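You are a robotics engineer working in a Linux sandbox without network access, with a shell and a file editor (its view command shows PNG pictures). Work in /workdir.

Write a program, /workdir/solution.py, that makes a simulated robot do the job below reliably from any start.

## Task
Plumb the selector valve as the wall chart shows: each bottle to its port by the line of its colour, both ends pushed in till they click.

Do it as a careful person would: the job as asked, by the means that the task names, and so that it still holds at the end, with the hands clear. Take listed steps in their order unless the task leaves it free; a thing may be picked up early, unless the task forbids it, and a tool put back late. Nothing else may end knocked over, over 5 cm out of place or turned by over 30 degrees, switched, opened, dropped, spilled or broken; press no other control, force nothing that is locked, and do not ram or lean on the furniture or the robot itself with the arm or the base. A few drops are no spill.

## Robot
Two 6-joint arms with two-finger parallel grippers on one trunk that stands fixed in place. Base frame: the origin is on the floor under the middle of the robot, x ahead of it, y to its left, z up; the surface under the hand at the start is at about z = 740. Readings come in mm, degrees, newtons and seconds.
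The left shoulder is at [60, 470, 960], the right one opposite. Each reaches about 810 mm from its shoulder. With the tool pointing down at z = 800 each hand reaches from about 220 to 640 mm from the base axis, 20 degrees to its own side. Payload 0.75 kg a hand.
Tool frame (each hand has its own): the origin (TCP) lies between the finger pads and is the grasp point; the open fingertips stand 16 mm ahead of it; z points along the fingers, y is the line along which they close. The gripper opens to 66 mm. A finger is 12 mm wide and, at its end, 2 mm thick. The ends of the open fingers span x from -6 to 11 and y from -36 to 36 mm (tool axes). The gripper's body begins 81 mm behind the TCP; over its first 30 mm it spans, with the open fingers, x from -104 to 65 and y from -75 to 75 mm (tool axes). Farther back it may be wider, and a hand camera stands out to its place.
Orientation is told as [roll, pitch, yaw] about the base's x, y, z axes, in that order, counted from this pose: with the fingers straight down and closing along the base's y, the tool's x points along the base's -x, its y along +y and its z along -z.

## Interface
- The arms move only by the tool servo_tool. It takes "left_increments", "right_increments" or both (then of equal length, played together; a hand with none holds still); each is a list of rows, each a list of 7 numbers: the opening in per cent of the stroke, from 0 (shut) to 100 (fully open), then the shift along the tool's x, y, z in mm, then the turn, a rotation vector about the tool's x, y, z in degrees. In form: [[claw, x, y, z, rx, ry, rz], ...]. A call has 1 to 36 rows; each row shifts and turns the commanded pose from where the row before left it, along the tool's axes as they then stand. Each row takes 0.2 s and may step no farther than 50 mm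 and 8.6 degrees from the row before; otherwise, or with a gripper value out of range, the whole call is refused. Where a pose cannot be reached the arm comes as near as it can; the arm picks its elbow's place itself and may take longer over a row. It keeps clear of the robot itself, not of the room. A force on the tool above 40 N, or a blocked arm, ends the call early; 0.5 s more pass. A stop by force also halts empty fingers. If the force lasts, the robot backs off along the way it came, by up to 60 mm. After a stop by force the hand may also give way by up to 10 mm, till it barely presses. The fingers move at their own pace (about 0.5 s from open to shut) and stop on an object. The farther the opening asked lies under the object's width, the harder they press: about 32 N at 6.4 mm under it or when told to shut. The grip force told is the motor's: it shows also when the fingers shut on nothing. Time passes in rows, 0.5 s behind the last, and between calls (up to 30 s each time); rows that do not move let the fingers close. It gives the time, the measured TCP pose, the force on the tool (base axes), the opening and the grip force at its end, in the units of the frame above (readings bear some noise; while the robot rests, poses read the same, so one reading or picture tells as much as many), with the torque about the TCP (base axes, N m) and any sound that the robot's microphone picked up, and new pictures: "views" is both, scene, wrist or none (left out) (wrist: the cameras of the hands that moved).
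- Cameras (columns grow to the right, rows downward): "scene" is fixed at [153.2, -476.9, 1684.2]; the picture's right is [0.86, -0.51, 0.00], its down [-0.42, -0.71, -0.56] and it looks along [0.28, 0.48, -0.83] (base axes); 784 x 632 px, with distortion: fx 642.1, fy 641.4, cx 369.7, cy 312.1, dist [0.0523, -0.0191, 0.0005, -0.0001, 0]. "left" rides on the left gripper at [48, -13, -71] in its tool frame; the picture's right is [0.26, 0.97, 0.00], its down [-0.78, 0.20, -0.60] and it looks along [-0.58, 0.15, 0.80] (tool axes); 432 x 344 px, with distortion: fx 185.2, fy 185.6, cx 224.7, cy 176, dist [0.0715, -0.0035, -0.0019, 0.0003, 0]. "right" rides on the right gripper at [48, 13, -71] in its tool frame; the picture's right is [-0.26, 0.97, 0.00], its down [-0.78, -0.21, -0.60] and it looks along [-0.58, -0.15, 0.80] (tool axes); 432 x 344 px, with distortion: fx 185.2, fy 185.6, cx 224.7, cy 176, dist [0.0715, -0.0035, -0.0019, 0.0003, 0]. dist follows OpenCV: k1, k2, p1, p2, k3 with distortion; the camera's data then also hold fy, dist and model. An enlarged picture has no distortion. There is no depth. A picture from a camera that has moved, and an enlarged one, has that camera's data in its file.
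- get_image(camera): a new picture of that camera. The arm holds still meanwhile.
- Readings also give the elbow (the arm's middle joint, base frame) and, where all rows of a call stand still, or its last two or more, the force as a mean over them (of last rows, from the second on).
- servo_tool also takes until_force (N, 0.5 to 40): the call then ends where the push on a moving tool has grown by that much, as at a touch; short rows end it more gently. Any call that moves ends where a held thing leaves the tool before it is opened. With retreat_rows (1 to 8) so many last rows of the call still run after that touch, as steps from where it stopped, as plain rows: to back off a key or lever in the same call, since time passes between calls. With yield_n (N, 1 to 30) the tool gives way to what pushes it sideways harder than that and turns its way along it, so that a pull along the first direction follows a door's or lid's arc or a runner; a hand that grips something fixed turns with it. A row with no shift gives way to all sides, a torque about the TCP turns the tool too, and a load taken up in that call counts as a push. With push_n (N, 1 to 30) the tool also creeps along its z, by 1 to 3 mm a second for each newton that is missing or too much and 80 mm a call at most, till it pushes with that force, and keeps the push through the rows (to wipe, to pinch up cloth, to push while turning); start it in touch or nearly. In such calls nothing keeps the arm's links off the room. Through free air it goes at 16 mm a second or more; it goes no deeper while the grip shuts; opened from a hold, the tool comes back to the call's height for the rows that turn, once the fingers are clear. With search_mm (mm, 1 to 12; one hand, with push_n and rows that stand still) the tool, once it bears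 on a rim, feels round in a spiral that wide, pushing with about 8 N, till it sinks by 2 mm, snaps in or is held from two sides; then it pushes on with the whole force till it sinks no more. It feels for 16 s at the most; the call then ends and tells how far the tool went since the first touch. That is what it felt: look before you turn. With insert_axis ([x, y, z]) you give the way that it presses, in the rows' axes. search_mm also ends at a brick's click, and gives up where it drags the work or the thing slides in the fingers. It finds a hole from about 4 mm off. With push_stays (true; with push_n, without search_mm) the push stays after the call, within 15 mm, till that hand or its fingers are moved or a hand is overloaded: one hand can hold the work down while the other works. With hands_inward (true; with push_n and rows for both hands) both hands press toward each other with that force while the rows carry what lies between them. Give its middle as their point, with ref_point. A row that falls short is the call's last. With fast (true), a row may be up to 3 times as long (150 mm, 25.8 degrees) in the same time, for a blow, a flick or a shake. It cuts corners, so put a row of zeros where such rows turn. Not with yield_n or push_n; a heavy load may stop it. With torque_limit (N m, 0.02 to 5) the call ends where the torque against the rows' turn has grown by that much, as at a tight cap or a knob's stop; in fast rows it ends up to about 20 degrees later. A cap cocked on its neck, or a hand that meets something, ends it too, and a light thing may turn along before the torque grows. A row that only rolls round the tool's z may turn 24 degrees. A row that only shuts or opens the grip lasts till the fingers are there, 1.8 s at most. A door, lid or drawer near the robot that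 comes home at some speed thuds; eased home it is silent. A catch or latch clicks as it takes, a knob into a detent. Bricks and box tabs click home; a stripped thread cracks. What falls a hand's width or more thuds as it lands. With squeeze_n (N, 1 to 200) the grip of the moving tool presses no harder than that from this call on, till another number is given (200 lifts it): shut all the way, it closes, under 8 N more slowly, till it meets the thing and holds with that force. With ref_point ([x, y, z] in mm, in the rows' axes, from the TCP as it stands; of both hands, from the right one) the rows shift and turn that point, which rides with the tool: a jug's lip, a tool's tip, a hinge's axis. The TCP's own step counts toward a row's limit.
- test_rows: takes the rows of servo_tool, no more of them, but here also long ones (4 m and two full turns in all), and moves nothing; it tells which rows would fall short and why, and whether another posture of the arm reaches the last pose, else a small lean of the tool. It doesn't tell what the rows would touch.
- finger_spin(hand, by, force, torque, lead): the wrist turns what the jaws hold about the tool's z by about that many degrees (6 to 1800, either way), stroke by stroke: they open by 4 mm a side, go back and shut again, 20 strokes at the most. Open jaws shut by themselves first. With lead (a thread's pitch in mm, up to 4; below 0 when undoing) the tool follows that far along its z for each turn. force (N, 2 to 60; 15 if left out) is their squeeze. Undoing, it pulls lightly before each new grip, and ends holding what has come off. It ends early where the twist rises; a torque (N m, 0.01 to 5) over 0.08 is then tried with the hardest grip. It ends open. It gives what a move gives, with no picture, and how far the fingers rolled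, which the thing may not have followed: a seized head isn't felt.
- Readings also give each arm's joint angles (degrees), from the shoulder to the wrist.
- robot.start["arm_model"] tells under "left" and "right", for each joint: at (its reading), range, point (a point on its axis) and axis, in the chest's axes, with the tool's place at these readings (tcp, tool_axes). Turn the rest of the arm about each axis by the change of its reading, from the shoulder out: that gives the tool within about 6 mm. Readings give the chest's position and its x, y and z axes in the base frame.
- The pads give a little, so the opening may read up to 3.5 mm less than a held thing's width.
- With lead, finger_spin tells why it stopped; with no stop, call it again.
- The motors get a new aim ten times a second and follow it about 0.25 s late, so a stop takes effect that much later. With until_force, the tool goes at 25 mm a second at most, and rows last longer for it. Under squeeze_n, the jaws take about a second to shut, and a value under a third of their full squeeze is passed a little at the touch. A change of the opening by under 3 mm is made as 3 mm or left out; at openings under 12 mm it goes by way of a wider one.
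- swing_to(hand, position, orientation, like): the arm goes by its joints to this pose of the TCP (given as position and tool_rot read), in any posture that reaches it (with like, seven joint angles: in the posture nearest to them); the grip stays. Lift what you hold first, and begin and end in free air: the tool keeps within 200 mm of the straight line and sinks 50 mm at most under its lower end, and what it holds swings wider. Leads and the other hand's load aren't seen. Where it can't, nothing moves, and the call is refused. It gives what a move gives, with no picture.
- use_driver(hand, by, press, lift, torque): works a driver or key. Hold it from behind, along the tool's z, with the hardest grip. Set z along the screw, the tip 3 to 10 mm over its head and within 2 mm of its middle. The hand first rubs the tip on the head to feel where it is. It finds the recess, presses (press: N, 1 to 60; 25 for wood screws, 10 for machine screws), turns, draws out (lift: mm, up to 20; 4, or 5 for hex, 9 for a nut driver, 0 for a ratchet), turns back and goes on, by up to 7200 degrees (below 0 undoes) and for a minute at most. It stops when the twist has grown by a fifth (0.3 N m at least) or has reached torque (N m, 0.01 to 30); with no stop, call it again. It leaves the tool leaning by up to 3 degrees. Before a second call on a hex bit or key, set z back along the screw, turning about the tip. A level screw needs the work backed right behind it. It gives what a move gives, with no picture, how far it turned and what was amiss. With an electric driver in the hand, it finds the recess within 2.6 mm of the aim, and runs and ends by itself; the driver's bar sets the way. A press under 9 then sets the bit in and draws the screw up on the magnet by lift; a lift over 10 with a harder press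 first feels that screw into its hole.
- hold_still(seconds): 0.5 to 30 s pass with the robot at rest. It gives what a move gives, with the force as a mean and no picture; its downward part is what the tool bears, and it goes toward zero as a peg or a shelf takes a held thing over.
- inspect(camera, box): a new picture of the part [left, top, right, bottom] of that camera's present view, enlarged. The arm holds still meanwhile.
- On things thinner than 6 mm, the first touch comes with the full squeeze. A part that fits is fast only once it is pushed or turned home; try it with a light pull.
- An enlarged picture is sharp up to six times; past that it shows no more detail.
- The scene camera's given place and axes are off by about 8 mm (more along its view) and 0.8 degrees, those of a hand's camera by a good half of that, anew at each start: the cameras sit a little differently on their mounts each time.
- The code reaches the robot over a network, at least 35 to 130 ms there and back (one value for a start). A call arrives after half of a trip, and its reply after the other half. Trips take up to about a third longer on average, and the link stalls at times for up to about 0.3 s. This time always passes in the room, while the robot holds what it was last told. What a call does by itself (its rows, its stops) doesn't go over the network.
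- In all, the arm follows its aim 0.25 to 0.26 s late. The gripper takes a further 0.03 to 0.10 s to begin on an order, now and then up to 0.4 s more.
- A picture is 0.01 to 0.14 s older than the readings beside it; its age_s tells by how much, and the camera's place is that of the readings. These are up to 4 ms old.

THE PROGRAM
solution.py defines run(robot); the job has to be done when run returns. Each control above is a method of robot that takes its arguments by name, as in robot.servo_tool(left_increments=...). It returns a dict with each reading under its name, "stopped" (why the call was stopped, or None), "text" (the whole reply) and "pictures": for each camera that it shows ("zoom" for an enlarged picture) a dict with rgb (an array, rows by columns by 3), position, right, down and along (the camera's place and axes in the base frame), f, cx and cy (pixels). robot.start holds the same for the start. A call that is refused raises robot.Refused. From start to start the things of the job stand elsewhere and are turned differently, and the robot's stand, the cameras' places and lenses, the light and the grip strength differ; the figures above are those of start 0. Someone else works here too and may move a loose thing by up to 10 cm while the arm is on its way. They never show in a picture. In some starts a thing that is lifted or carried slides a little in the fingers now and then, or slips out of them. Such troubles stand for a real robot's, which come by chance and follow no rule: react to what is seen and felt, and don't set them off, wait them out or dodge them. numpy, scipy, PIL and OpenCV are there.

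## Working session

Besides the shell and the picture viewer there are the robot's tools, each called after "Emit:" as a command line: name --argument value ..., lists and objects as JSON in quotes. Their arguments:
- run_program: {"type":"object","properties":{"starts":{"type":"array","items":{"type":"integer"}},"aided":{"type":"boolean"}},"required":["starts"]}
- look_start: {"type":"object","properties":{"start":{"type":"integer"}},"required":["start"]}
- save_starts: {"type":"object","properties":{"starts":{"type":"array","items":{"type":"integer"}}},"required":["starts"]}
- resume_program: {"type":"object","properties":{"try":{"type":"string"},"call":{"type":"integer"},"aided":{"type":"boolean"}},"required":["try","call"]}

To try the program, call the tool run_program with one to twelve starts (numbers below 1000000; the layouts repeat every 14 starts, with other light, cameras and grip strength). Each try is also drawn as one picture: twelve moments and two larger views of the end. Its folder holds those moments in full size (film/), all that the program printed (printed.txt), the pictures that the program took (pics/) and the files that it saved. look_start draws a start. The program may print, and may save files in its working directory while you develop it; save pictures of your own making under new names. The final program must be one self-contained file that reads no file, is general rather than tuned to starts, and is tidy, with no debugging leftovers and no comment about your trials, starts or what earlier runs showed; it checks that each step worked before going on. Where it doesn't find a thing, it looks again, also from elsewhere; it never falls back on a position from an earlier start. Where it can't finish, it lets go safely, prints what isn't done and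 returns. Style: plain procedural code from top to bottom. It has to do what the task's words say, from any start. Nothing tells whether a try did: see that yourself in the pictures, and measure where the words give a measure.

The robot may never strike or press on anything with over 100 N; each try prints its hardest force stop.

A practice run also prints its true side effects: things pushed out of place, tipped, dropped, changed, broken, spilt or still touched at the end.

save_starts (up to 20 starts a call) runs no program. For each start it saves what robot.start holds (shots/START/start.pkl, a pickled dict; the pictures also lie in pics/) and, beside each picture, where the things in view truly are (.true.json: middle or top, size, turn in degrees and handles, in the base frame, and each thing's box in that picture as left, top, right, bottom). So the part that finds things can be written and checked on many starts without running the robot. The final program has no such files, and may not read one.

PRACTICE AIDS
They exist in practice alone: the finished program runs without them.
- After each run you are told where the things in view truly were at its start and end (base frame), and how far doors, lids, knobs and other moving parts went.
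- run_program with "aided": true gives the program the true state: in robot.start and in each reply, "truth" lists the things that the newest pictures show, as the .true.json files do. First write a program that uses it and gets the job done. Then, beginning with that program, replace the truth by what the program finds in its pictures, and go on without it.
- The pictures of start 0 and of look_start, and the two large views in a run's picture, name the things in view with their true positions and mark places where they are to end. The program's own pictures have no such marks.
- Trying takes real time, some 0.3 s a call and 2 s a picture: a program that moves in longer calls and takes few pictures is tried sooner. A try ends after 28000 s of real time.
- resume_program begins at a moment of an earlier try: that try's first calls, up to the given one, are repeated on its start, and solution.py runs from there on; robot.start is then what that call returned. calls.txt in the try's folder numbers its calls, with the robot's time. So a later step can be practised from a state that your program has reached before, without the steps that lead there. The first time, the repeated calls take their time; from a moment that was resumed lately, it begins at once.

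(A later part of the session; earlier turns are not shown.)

Emit:
run_program --starts '[4001,4002,4003,4004,4005,4006,4007,4008,4009,4010,4011,4012]'

```text
start 4001: the program ran to its end; ended at 625 s after 488 calls; force stops 0; side effects: none; picture: runs/054_start4001/film.png
truly, at the start (base frame, mm): green line middle [311.0, -94.0, 743.0]; green connector middle [295.0, 146.0, 747.0], turned 0.0 degrees; green connector middle [328.0, -334.0, 747.0], turned -4.0 degrees; red line middle [375.0, -71.0, 743.0]; red connector middle [372.0, 170.0, 747.0], turned -12.0 degrees; red connector middle [378.0, -312.0, 747.0], turned -5.0 degrees; purple line middle [419.0, -87.0, 743.0]; purple connector middle [415.0, 154.0, 747.0], turned -6.0 degrees; purple connector middle [423.0, -328.0, 747.0], turned -4.0 degrees; yellow line middle [454.0, -11.0, 743.0]; yellow connector middle [443.0, 230.0, 747.0], turned -4.0 degrees; yellow connector middle [466.0, -251.0, 747.0], turned -3.0 degrees; blue line middle [495.0, -104.0, 743.0]; blue connector middle [489.0, 137.0, 747.0], turned -4.0 degrees; blue connector middle [502.0, -345.0, 747.0], turned -5.0 degrees; selector valve middle [612.0, -220.0, 797.0], turned -87.0 degrees
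truly, at the end (base frame, mm): green line middle [462.0, -106.0, 764.0]; green connector middle [564.0, 59.0, 780.0], turned -81.0 degrees; green connector middle [552.0, -268.0, 780.0], turned -143.0 degrees; red line middle [458.0, -15.0, 761.0]; red connector middle [549.0, 158.0, 780.0], turned 29.0 degrees; red connector middle [547.0, -182.0, 780.0], turned -127.0 degrees; purple line middle [445.0, -130.0, 757.0]; purple connector middle [577.0, -40.0, 780.0], turned -83.0 degrees; purple connector middle [550.0, -225.0, 780.0], turned -98.0 degrees; yellow line middle [458.0, -48.0, 756.0]; yellow connector middle [556.0, 108.0, 780.0], turned -80.0 degrees; yellow connector middle [544.0, -139.0, 780.0], turned -171.0 degrees; blue line middle [465.0, -148.0, 757.0]; blue connector middle [569.0, 9.0, 779.0], turned -78.0 degrees; blue connector middle [555.0, -310.0, 780.0], turned 93.0 degrees; selector valve middle [614.0, -220.0, 797.0], turned -86.0 degrees
all five lines are plugged in at both ends

start 4002: the program ran to its end; ended at 621 s after 482 calls; force stops 0; side effects: none; picture: runs/054_start4002/film.png
truly, at the start (base frame, mm): green line middle [270.0, 68.0, 743.0]; green connector middle [249.0, 308.0, 747.0], turned 1.0 degrees; green connector middle [291.0, -171.0, 747.0], turned -3.0 degrees; red line middle [326.0, 54.0, 743.0]; red connector middle [313.0, 295.0, 747.0], turned -10.0 degrees; red connector middle [339.0, -186.0, 747.0], turned -2.0 degrees; purple line middle [367.0, 107.0, 743.0]; purple connector middle [354.0, 347.0, 747.0], turned -4.0 degrees; purple connector middle [379.0, -134.0, 747.0], turned -2.0 degrees; yellow line middle [407.0, 73.0, 743.0]; yellow connector middle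 [405.0, 314.0, 747.0], turned -6.0 degrees; yellow connector middle [409.0, -168.0, 747.0], turned -6.0 degrees; blue line middle [454.0, 138.0, 743.0]; blue connector middle [475.0, 377.0, 747.0], turned -11.0 degrees; blue connector middle [432.0, -102.0, 747.0], turned -12.0 degrees; selector valve middle [573.0, -75.0, 797.0], turned -90.0 degrees
truly, at the end (base frame, mm): green line middle [423.0, 51.0, 764.0]; green connector middle [525.0, 221.0, 780.0], turned 38.0 degrees; green connector middle [509.0, -119.0, 780.0], turned -75.0 degrees; red line middle [418.0, 138.0, 763.0]; red connector middle [503.0, 318.0, 780.0], turned -45.0 degrees; red connector middle [509.0, -33.0, 779.0], turned -102.0 degrees; purple line middle [411.0, 29.0, 757.0]; purple connector middle [546.0, 123.0, 780.0], turned -18.0 degrees; purple connector middle [509.0, -76.0, 780.0], turned -93.0 degrees; yellow line middle [400.0, 135.0, 756.0]; yellow connector middle [514.0, 270.0, 780.0], turned 13.0 degrees; yellow connector middle [509.0, 10.0, 780.0], turned -93.0 degrees; blue line middle [429.0, 3.0, 757.0]; blue connector middle [536.0, 172.0, 780.0], turned -2.0 degrees; blue connector middle [510.0, -161.0, 780.0], turned -109.0 degrees; bottle station middle [587.0, 235.0, 826.0], turned -77.0 degrees
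all five lines are plugged in at both ends

start 4003: the program ran to its end; ended at 567 s after 469 calls; force stops 0; side effects: none; picture: runs/054_start4003/film.png
truly, at the start (base frame, mm): green line middle [236.0, 53.0, 743.0]; green connector middle [223.0, 293.0, 747.0], turned -1.0 degrees; green connector middle [248.0, -188.0, 747.0], turned -5.0 degrees; red line middle [284.0, 49.0, 743.0]; red connector middle [285.0, 290.0, 747.0], turned -13.0 degrees; red connector middle [282.0, -192.0, 747.0], turned -6.0 degrees; purple line middle [326.0, 17.0, 743.0]; purple connector middle [328.0, 257.0, 747.0], turned -8.0 degrees; purple connector middle [324.0, -224.0, 747.0], turned -5.0 degrees; yellow line middle [359.0, 40.0, 743.0]; yellow connector middle [359.0, 281.0, 747.0], turned -9.0 degrees; yellow connector middle [359.0, -201.0, 747.0], turned -8.0 degrees; blue line middle [398.0, 42.0, 743.0]; blue connector middle [397.0, 283.0, 747.0], turned -5.0 degrees; blue connector middle [399.0, -199.0, 747.0], turned -7.0 degrees; bottle station middle [492.0, 180.0, 826.0], turned -93.0 degrees
truly, at the end (base frame, mm): green line middle [346.0, 32.0, 763.0]; green connector middle [427.0, 183.0, 780.0], turned -99.0 degrees; green connector middle [461.0, -136.0, 780.0], turned -177.0 degrees; red line middle [365.0, 119.0, 768.0]; red connector middle [432.0, 282.0, 780.0], turned 97.0 degrees; red connector middle [484.0, -53.0, 780.0], turned -108.0 degrees; purple line middle [330.0, 0.0, 756.0]; purple connector middle [423.0, 83.0, 780.0], turned -81.0 degrees; yellow line middle [352.0, 108.0, 759.0]; yellow connector middle [430.0, 233.0, 780.0], turned 75.0 degrees; yellow connector middle [495.0, -11.0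, 780.0], turned -108.0 degrees; blue line middle [337.0, -17.0, 756.0]; blue connector middle [424.0, 133.0, 780.0], turned 2.0 degrees; blue connector middle [449.0, -177.0, 780.0], turned -119.0 degrees; bottle station middle [492.0, 180.0, 826.0], turned -93.0 degrees; selector valve middle [534.0, -111.0, 797.0], turned -106.0 degrees
all five lines are plugged in at both ends

start 4004: the program ran to its end; ended at 591 s after 485 calls; force stops 0; side effects: none; picture: runs/054_start4004/film.png
truly, at the start (base frame, mm): green line middle [237.0, 9.0, 743.0]; green connector middle [227.0, 250.0, 747.0], turned -2.0 degrees; green connector middle [247.0, -232.0, 747.0], turned -6.0 degrees; red line middle [272.0, -30.0, 743.0]; red connector middle [261.0, 210.0, 747.0], turned -10.0 degrees; red connector middle [283.0, -271.0, 747.0], turned -3.0 degrees; purple line middle [327.0, -22.0, 743.0]; purple connector middle [325.0, 219.0, 747.0], turned -7.0 degrees; purple connector middle [328.0, -263.0, 747.0], turned -4.0 degrees; yellow line middle [358.0, -55.0, 743.0]; yellow connector middle [356.0, 186.0, 747.0], turned -7.0 degrees; yellow connector middle [359.0, -295.0, 747.0], turned -6.0 degrees; blue line middle [395.0, -23.0, 743.0]; blue connector middle [392.0, 218.0, 747.0], turned -5.0 degrees; blue connector middle [397.0, -263.0, 747.0], turned -6.0 degrees; bottle station middle [538.0, 138.0, 826.0], turned -62.0 degrees
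truly, at the end (base frame, mm): green line middle [417.0, -74.0, 762.0]; green connector middle [484.0, 107.0, 780.0], turned 19.0 degrees; green connector middle [543.0, -212.0, 780.0], turned 99.0 degrees; red line middle [392.0, 7.0, 761.0]; red connector middle [436.0, 194.0, 780.0], turned -7.0 degrees; red connector middle [531.0, -127.0, 780.0], turned -115.0 degrees; purple line middle [419.0, -100.0, 757.0]; purple connector middle [533.0, 20.0, 780.0], turned -61.0 degrees; purple connector middle [537.0, -170.0, 780.0], turned -111.0 degrees; yellow line middle [385.0, -3.0, 756.0]; yellow connector middle [460.0, 151.0, 780.0], turned 39.0 degrees; yellow connector middle [525.0, -85.0, 780.0], turned -146.0 degrees; blue line middle [432.0, -116.0, 756.0]; blue connector middle [509.0, 63.0, 780.0], turned -59.0 degrees; blue connector middle [549.0, -255.0, 780.0], turned -88.0 degrees; bottle station middle [541.0, 138.0, 826.0], turned -61.0 degrees
all five lines are plugged in at both ends

start 4005: the program ran to its end; ended at 625 s after 488 calls; force stops 0; side effects: none; picture: runs/054_start4005/film.png
truly, at the start (base frame, mm): green line middle [223.0, -7.0, 743.0]; green connector middle [222.0, 234.0, 747.0], turned -4.0 degrees; green connector middle [225.0, -248.0, 747.0], turned -8.0 degrees; red line middle [269.0, 35.0, 743.0]; red connector middle [273.0, 276.0, 747.0], turned -13.0 degrees; red connector middle [266.0, -205.0, 747.0], turned -6.0 degrees; purple line middle [305.0, 41.0, 743.0]; purple connector middle [306.0, 281.0, 747.0], turned -7.0 degrees; purple connector middle [305.0, -200.0, 747.0], turned -5.0 degrees; yellow line middle [354.0, -39.0, 743.0]; yellow connector middle [348.0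, 201.0, 747.0], turned -5.0 degrees; yellow connector middle [361.0, -280.0, 747.0], turned -5.0 degrees; blue line middle [431.0, -12.0, 743.0]; blue connector middle [446.0, 229.0, 747.0], turned -9.0 degrees; blue connector middle [416.0, -252.0, 747.0], turned -11.0 degrees; selector valve middle [549.0, -137.0, 797.0], turned -75.0 degrees
truly, at the end (base frame, mm): green line middle [398.0, -38.0, 766.0]; green connector middle [481.0, 138.0, 780.0], turned -17.0 degrees; green connector middle [498.0, -195.0, 780.0], turned -84.0 degrees; red line middle [387.0, 52.0, 764.0]; red connector middle [465.0, 236.0, 780.0], turned -58.0 degrees; red connector middle [476.0, -112.0, 780.0], turned 53.0 degrees; purple line middle [375.0, -66.0, 756.0]; purple connector middle [496.0, 39.0, 780.0], turned -76.0 degrees; purple connector middle [487.0, -154.0, 780.0], turned -53.0 degrees; yellow line middle [362.0, 45.0, 755.0]; yellow connector middle [473.0, 187.0, 780.0], turned -36.0 degrees; yellow connector middle [463.0, -71.0, 780.0], turned 164.0 degrees; blue line middle [407.0, -87.0, 757.0]; blue connector middle [489.0, 89.0, 780.0], turned -20.0 degrees; blue connector middle [508.0, -237.0, 780.0], turned -68.0 degrees; bottle station middle [545.0, 148.0, 826.0], turned -81.0 degrees
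all five lines are plugged in at both ends

start 4006: the program ran to its end; ended at 621 s after 508 calls; force stops 0; side effects: none; picture: runs/054_start4006/film.png
truly, at the start (base frame, mm): green line middle [216.0, 63.0, 743.0]; green connector middle [230.0, 304.0, 747.0], turned -8.0 degrees; green connector middle [202.0, -177.0, 747.0], turned -11.0 degrees; red line middle [276.0, 81.0, 743.0]; red connector middle [267.0, 322.0, 747.0], turned -10.0 degrees; red connector middle [285.0, -160.0, 747.0], turned -3.0 degrees; purple line middle [385.0, 40.0, 743.0]; purple connector middle [325.0, 260.0, 747.0], turned -15.0 degrees; purple connector middle [438.0, -186.0, 747.0], turned -12.0 degrees; yellow line middle [412.0, 102.0, 743.0]; yellow connector middle [364.0, 338.0, 747.0], turned 0.0 degrees; yellow connector middle [461.0, -133.0, 747.0], turned 5.0 degrees; blue line middle [382.0, 53.0, 744.0]; blue connector middle [437.0, 270.0, 747.0], turned -170.0 degrees; blue connector middle [345.0, -165.0, 747.0], turned -20.0 degrees; selector valve middle [581.0, -67.0, 797.0], turned -87.0 degrees
truly, at the end (base frame, mm): green line middle [429.0, 55.0, 763.0]; green connector middle [524.0, 218.0, 780.0], turned -106.0 degrees; green connector middle [520.0, -113.0, 779.0], turned -171.0 degrees; red line middle [435.0, 148.0, 763.0]; red connector middle [527.0, 318.0, 780.0], turned 87.0 degrees; red connector middle [516.0, -27.0, 780.0], turned -88.0 degrees; purple line middle [402.0, 27.0, 755.0]; purple connector middle [522.0, 118.0, 780.0], turned 51.0 degrees; purple connector middle [518.0, -70.0, 780.0], turned -122.0 degrees; yellow line middle [427.0, 119.0, 756.0]; yellow connector middle [525.0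, 268.0, 780.0], turned 37.0 degrees; yellow connector middle [513.0, 15.0, 780.0], turned -87.0 degrees; blue line middle [431.0, 18.0, 758.0]; blue connector middle [523.0, 168.0, 780.0], turned 34.0 degrees; blue connector middle [521.0, -156.0, 780.0], turned -163.0 degrees; rotor plate middle [385.0, -515.0, 744.0], turned -90.0 degrees
all five lines are plugged in at both ends

start 4007: the program ran to its end; ended at 620 s after 503 calls; force stops 0; side effects: none; picture: runs/054_start4007/film.png
truly, at the start (base frame, mm): green line middle [213.0, 49.0, 743.0]; green connector middle [225.0, 289.0, 747.0], turned -7.0 degrees; green connector middle [200.0, -192.0, 747.0], turned -11.0 degrees; red line middle [257.0, 82.0, 743.0]; red connector middle [264.0, 323.0, 747.0], turned -14.0 degrees; red connector middle [249.0, -159.0, 747.0], turned -7.0 degrees; purple line middle [301.0, 107.0, 743.0]; purple connector middle [302.0, 347.0, 747.0], turned -7.0 degrees; purple connector middle [301.0, -134.0, 747.0], turned -5.0 degrees; yellow line middle [341.0, 75.0, 743.0]; yellow connector middle [340.0, 316.0, 747.0], turned -7.0 degrees; yellow connector middle [343.0, -165.0, 747.0], turned -6.0 degrees; blue line middle [392.0, 111.0, 743.0]; blue connector middle [385.0, 352.0, 747.0], turned -4.0 degrees; blue connector middle [399.0, -130.0, 747.0], turned -5.0 degrees; selector valve middle [528.0, -65.0, 797.0], turned -101.0 degrees
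truly, at the end (base frame, mm): green line middle [419.0, 96.0, 766.0]; green connector middle [547.0, 240.0, 780.0], turned 65.0 degrees; green connector middle [457.0, -95.0, 780.0], turned -130.0 degrees; red line middle [447.0, 185.0, 767.0]; red connector middle [575.0, 335.0, 780.0], turned 72.0 degrees; red connector middle [473.0, -11.0, 780.0], turned -103.0 degrees; purple line middle [381.0, 79.0, 756.0]; purple connector middle [518.0, 144.0, 780.0], turned -50.0 degrees; purple connector middle [465.0, -53.0, 780.0], turned -108.0 degrees; yellow line middle [419.0, 189.0, 756.0]; yellow connector middle [561.0, 288.0, 780.0], turned 70.0 degrees; yellow connector middle [481.0, 31.0, 780.0], turned -101.0 degrees; blue line middle [407.0, 50.0, 756.0]; blue connector middle [532.0, 192.0, 780.0], turned 19.0 degrees; blue connector middle [449.0, -137.0, 780.0], turned -173.0 degrees; rotor plate middle [385.0, -515.0, 744.0], turned -90.0 degrees
all five lines are plugged in at both ends

start 4008: the program ran to its end; ended at 687 s after 556 calls; force stops 0; side effects: none; picture: runs/054_start4008/film.png
truly, at the start (base frame, mm): green line middle [208.0, -24.0, 743.0]; green connector middle [195.0, 217.0, 747.0], turned -1.0 degrees; green connector middle [221.0, -264.0, 747.0], turned -5.0 degrees; red line middle [266.0, -55.0, 743.0]; red connector middle [279.0, 186.0, 747.0], turned -12.0 degrees; red connector middle [252.0, -295.0, 747.0], turned -7.0 degrees; purple line middle [294.0, 11.0, 743.0]; purple connector middle [324.0, 250.0, 747.0], turned -15.0 degrees; purple connector middle [264.0, -228.0, 747.0], turned -10.0 degrees; yellow line middle [358.0, -20.0, 743.0]; yellow connector middle [362.0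, 221.0, 747.0], turned -8.0 degrees; yellow connector middle [354.0, -261.0, 747.0], turned -7.0 degrees; blue line middle [439.0, -54.0, 743.0]; blue connector middle [460.0, 186.0, 747.0], turned -11.0 degrees; blue connector middle [418.0, -294.0, 747.0], turned -12.0 degrees; selector valve middle [551.0, -169.0, 797.0], turned -101.0 degrees
truly, at the end (base frame, mm): green line middle [407.0, -17.0, 762.0]; green connector middle [516.0, 130.0, 779.0], turned -5.0 degrees; green connector middle [481.0, -200.0, 780.0], turned 135.0 degrees; red line middle [428.0, 71.0, 766.0]; red connector middle [532.0, 228.0, 780.0], turned -36.0 degrees; red connector middle [498.0, -115.0, 780.0], turned -103.0 degrees; purple line middle [379.0, -43.0, 756.0]; purple connector middle [501.0, 31.0, 780.0], turned -101.0 degrees; purple connector middle [489.0, -158.0, 779.0], turned -168.0 degrees; yellow line middle [405.0, 70.0, 756.0]; yellow connector middle [524.0, 179.0, 780.0], turned -66.0 degrees; yellow connector middle [505.0, -73.0, 780.0], turned -130.0 degrees; blue line middle [397.0, -66.0, 756.0]; blue connector middle [508.0, 80.0, 780.0], turned -42.0 degrees; blue connector middle [473.0, -242.0, 780.0], turned -105.0 degrees; selector valve middle [552.0, -170.0, 797.0], turned -101.0 degrees
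all five lines are plugged in at both ends

start 4009: the program ran to its end; ended at 24 s after 25 calls; force stops 0; side effects: none; picture: runs/054_start4009/film.png
truly, at the start (base frame, mm): green line middle [273.0, 28.0, 743.0]; green connector middle [269.0, 269.0, 747.0], turned -3.0 degrees; green connector middle [277.0, -213.0, 747.0], turned -10.0 degrees; red line middle [298.0, -41.0, 743.0]; red connector middle [261.0, 197.0, 747.0], turned 5.0 degrees; red connector middle [332.0, -280.0, 747.0], turned 7.0 degrees; purple line middle [371.0, 36.0, 743.0]; purple connector middle [365.0, 277.0, 747.0], turned -6.0 degrees; purple connector middle [377.0, -204.0, 747.0], turned -3.0 degrees; yellow line middle [409.0, -27.0, 743.0]; yellow connector middle [414.0, 214.0, 747.0], turned -3.0 degrees; yellow connector middle [406.0, -267.0, 747.0], turned -1.0 degrees; blue line middle [426.0, 37.0, 743.0]; blue connector middle [428.0, 278.0, 747.0], turned -5.0 degrees; blue connector middle [420.0, -204.0, 747.0], turned -6.0 degrees; selector valve middle [561.0, -166.0, 797.0], turned -97.0 degrees
truly, at the end (base frame, mm): green line middle [273.0, 28.0, 743.0]; green connector middle [269.0, 269.0, 747.0], turned -3.0 degrees; green connector middle [277.0, -213.0, 747.0], turned -10.0 degrees; red line middle [298.0, -41.0, 743.0]; red connector middle [261.0, 197.0, 747.0], turned 5.0 degrees; red connector middle [332.0, -280.0, 747.0], turned 7.0 degrees; purple line middle [371.0, 36.0, 743.0]; purple connector middle [365.0, 277.0, 747.0], turned -6.0 degrees; purple connector middle [377.0, -204.0, 747.0], turned -3.0 degrees; yellow line middle [409.0, -27.0, 743.0]; yellow connector middle [414.0, 214.0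, 747.0], turned -3.0 degrees; yellow connector middle [406.0, -267.0, 747.0], turned -1.0 degrees; blue line middle [426.0, 37.0, 743.0]; blue connector middle [428.0, 278.0, 747.0], turned -5.0 degrees; blue connector middle [420.0, -204.0, 747.0], turned -6.0 degrees; selector valve middle [561.0, -166.0, 797.0], turned -97.0 degrees
the station is not to be seen
not done: red at the station, red at the valve, yellow at the station, yellow at the valve, green at the station, green at the valve, blue at the station, blue at the valve, purple at the station, purple at the valve

start 4010: the program ran to its end; ended at 23 s after 18 calls; force stops 0; side effects: none; picture: runs/054_start4010/film.png
truly, at the start (base frame, mm): green line middle [255.0, -26.0, 743.0]; green connector middle [258.0, 214.0, 747.0], turned -10.0 degrees; green connector middle [258.0, -266.0, 747.0], turned -4.0 degrees; red line middle [307.0, -99.0, 743.0]; red connector middle [324.0, 138.0, 747.0], turned -20.0 degrees; red connector middle [333.0, -337.0, 747.0], turned 4.0 degrees; purple line middle [370.0, -65.0, 743.0]; purple connector middle [363.0, 176.0, 747.0], turned -6.0 degrees; purple connector middle [377.0, -306.0, 747.0], turned -3.0 degrees; yellow line middle [409.0, -60.0, 743.0]; yellow connector middle [409.0, 181.0, 747.0], turned -9.0 degrees; yellow connector middle [409.0, -301.0, 747.0], turned -8.0 degrees; blue line middle [456.0, -102.0, 743.0]; blue connector middle [459.0, 138.0, 747.0], turned -6.0 degrees; blue connector middle [453.0, -343.0, 747.0], turned -8.0 degrees; selector valve middle [567.0, -216.0, 797.0], turned -81.0 degrees
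truly, at the end (base frame, mm): green line middle [255.0, -26.0, 743.0]; green connector middle [258.0, 214.0, 747.0], turned -10.0 degrees; green connector middle [258.0, -266.0, 747.0], turned -4.0 degrees; red line middle [307.0, -99.0, 743.0]; red connector middle [324.0, 138.0, 747.0], turned -20.0 degrees; red connector middle [333.0, -337.0, 747.0], turned 4.0 degrees; purple line middle [370.0, -65.0, 743.0]; purple connector middle [363.0, 176.0, 747.0], turned -6.0 degrees; purple connector middle [377.0, -306.0, 747.0], turned -3.0 degrees; yellow line middle [409.0, -60.0, 743.0]; yellow connector middle [409.0, 181.0, 747.0], turned -9.0 degrees; yellow connector middle [409.0, -301.0, 747.0], turned -8.0 degrees; blue line middle [456.0, -102.0, 743.0]; blue connector middle [459.0, 138.0, 747.0], turned -6.0 degrees; blue connector middle [453.0, -343.0, 747.0], turned -8.0 degrees; selector valve middle [567.0, -216.0, 797.0], turned -81.0 degrees
the left hand's camera does not show its fingertips
not done: red at the station, red at the valve, yellow at the station, yellow at the valve, green at the station, green at the valve, blue at the station, blue at the valve, purple at the station, purple at the valve

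start 4011: the program ran to its end; ended at 569 s after 455 calls; force stops 0; side effects: none; picture: runs/054_start4011/film.png
truly, at the start (base frame, mm): green line middle [233.0, 51.0, 743.0]; green connector middle [232.0, 291.0, 747.0], turned -4.0 degrees; green connector middle [235.0, -190.0, 747.0], turned -8.0 degrees; red line middle [281.0, 112.0, 743.0]; red connector middle [282.0, 353.0, 747.0], turned -13.0 degrees; red connector middle [281.0, -129.0, 747.0], turned -6.0 degrees; purple line middle [311.0, 75.0, 743.0]; purple connector middle [313.0, 315.0, 747.0], turned -8.0 degrees; purple connector middle [310.0, -166.0, 747.0], turned -5.0 degrees; yellow line middle [345.0, 71.0, 743.0]; yellow connector middle [349.0, 312.0, 747.0], turned -8.0 degrees; yellow connector middle [342.0, -169.0, 747.0], turned -7.0 degrees; blue line middle [388.0, 84.0, 743.0]; blue connector middle [392.0, 325.0, 747.0], turned -6.0 degrees; blue connector middle [384.0, -157.0, 747.0], turned -8.0 degrees; selector valve middle [586.0, -45.0, 797.0], turned -76.0 degrees
truly, at the end (base frame, mm): green line middle [410.0, 55.0, 768.0]; green connector middle [446.0, 236.0, 780.0], turned 126.0 degrees; green connector middle [534.0, -103.0, 780.0], turned 118.0 degrees; red line middle [401.0, 146.0, 771.0]; red connector middle [446.0, 335.0, 780.0], turned 90.0 degrees; red connector middle [513.0, -19.0, 780.0], turned -77.0 degrees; purple line middle [374.0, 15.0, 755.0]; purple connector middle [446.0, 136.0, 780.0], turned -42.0 degrees; purple connector middle [523.0, -61.0, 780.0], turned -114.0 degrees; yellow line middle [370.0, 139.0, 756.0]; yellow connector middle [446.0, 286.0, 780.0], turned -51.0 degrees; yellow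 connector middle [501.0, 22.0, 779.0], turned -83.0 degrees; blue line middle [414.0, 6.0, 757.0]; blue connector middle [446.0, 186.0, 780.0], turned -73.0 degrees; blue connector middle [544.0, -144.0, 780.0], turned -164.0 degrees; bottle station middle [510.0, 236.0, 826.0], turned -90.0 degrees
all five lines are plugged in at both ends

start 4012: the program ran to its end; ended at 654 s after 518 calls; force stops 0; side effects: none; picture: runs/054_start4012/film.png
truly, at the start (base frame, mm): green line middle [236.0, 55.0, 743.0]; green connector middle [233.0, 296.0, 747.0], turned -4.0 degrees; green connector middle [238.0, -186.0, 747.0], turned -8.0 degrees; red line middle [265.0, 126.0, 743.0]; red connector middle [257.0, 366.0, 747.0], turned -10.0 degrees; red connector middle [274.0, -115.0, 747.0], turned -3.0 degrees; purple line middle [311.0, 42.0, 743.0]; purple connector middle [318.0, 282.0, 747.0], turned -9.0 degrees; purple connector middle [304.0, -199.0, 747.0], turned -6.0 degrees; yellow line middle [362.0, 112.0, 743.0]; yellow connector middle [358.0, 353.0, 747.0], turned -6.0 degrees; yellow connector middle [365.0, -129.0, 747.0], turned -5.0 degrees; blue line middle [457.0, 139.0, 743.0]; blue connector middle [470.0, 380.0, 747.0], turned -9.0 degrees; blue connector middle [444.0, -101.0, 747.0], turned -10.0 degrees; selector valve middle [577.0, -76.0, 797.0], turned -86.0 degrees
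truly, at the end (base frame, mm): green line middle [444.0, 51.0, 765.0]; green connector middle [556.0, 211.0, 780.0], turned 114.0 degrees; green connector middle [515.0, -123.0, 780.0], turned 128.0 degrees; red line middle [442.0, 139.0, 763.0]; red connector middle [546.0, 311.0, 779.0], turned 2.0 degrees; red connector middle [510.0, -37.0, 780.0], turned -86.0 degrees; purple line middle [423.0, 29.0, 756.0]; purple connector middle [565.0, 112.0, 780.0], turned -68.0 degrees; purple connector middle [513.0, -80.0, 780.0], turned -112.0 degrees; yellow line middle [420.0, 141.0, 755.0]; yellow connector middle [551.0, 261.0, 780.0], turned 11.0 degrees; yellow connector middle [506.0, 6.0, 779.0], turned -93.0 degrees; blue line middle [446.0, 9.0, 756.0]; blue connector middle [561.0, 161.0, 780.0], turned 40.0 degrees; blue connector middle [518.0, -166.0, 780.0], turned 93.0 degrees; rotor plate middle [385.0, -515.0, 744.0], turned -90.0 degrees
all five lines are plugged in at both ends
```

```bash
cd /workdir && ls && ls runs/054_start4009 runs/054_start4009/pics runs/054_start4010/pics && cat runs/054_start4009/calls.txt runs/054_start4009/printed.txt && cat runs/054_start4010/calls.txt runs/054_start4010/printed.txt
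```

```text
__pycache__
ba.pkl
build.py
cover.pkl
cover.py
cover2.py
cover3.py
dev.py
drv.py
drv_drop.py
drv_shift.py
ed1.py
exp.py
final.py
geo.py
lib.py
mkrs.sh
mont.py
obs.pkl
old
out.txt
pics
pk.py
pm.py
res.py
runs
scanst.npy
scanst.py
shots
slide.py
solution.py
src
start0
stats.py
tmp1.py
tmp2.py
tmp3.py
tmp4.py
tmp5.py
u1.py
u2.py
u3.py
view
runs/054_start4009:
calls.txt
film
film.png
pics
printed.txt
solution.py

runs/054_start4009/pics:
000_left.json
000_left.png
000_right.json
000_right.png
000_scene.json
000_scene.png
003_scene.json
003_scene.png
004_zoom.json
004_zoom.png
006_zoom.json
006_zoom.png
009_left.json
009_left.png
010_zoom.json
010_zoom.png
012_left.json
012_left.png
013_zoom.json
013_zoom.png
015_left.json
015_left.png
016_zoom.json
016_zoom.png
019_left.json
019_left.png
020_zoom.json
020_zoom.png
022_left.json
022_left.png
023_zoom.json
023_zoom.png

runs/054_start4010/pics:
000_left.json
000_left.png
000_right.json
000_right.png
000_scene.json
000_scene.png
003_scene.json
003_scene.png
004_zoom.json
004_zoom.png
006_zoom.json
006_zoom.png
009_zoom.json
009_zoom.png
011_zoom.json
011_zoom.png
014_zoom.json
014_zoom.png
016_zoom.json
016_zoom.png
1 1.8 s swing_to
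2 3.2 s swing_to
3 3.3 s get_image
4 3.6 s inspect
5 6.6 s servo_tool
6 6.7 s inspect
7 9.1 s servo_tool
8 9.2 s get_image
9 9.2 s inspect
10 10.8 s servo_tool
11 10.9 s get_image
12 11.0 s inspect
13 13.2 s servo_tool
14 13.3 s get_image
15 13.4 s inspect
16 15.2 s servo_tool
17 15.3 s get_image
18 15.4 s inspect
19 17.6 s servo_tool
20 17.6 s get_image
21 17.7 s inspect
22 21.4 s servo_tool
23 22.2 s swing_to
24 23.4 s servo_tool
25 24.2 s swing_to
the station is not to be seen
not done: red at the station, red at the valve, yellow at the station, yellow at the valve, green at the station, green at the valve, blue at the station, blue at the valve, purple at the station, purple at the valve
1 2.1 s swing_to
2 3.6 s swing_to
3 3.7 s get_image
4 4.0 s inspect
5 7.0 s servo_tool
6 7.1 s inspect
7 9.3 s servo_tool
8 9.4 s inspect
9 12.4 s servo_tool
10 12.5 s inspect
11 14.9 s servo_tool
12 15.0 s inspect
13 17.2 s servo_tool
14 17.3 s inspect
15 19.7 s servo_tool
16 20.5 s swing_to
17 21.7 s servo_tool
18 22.5 s swing_to
the left hand's camera does not show its fingertips
not done: red at the station, red at the valve, yellow at the station, yellow at the valve, green at the station, green at the valve, blue at the station, blue at the valve, purple at the station, purple at the valve
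```

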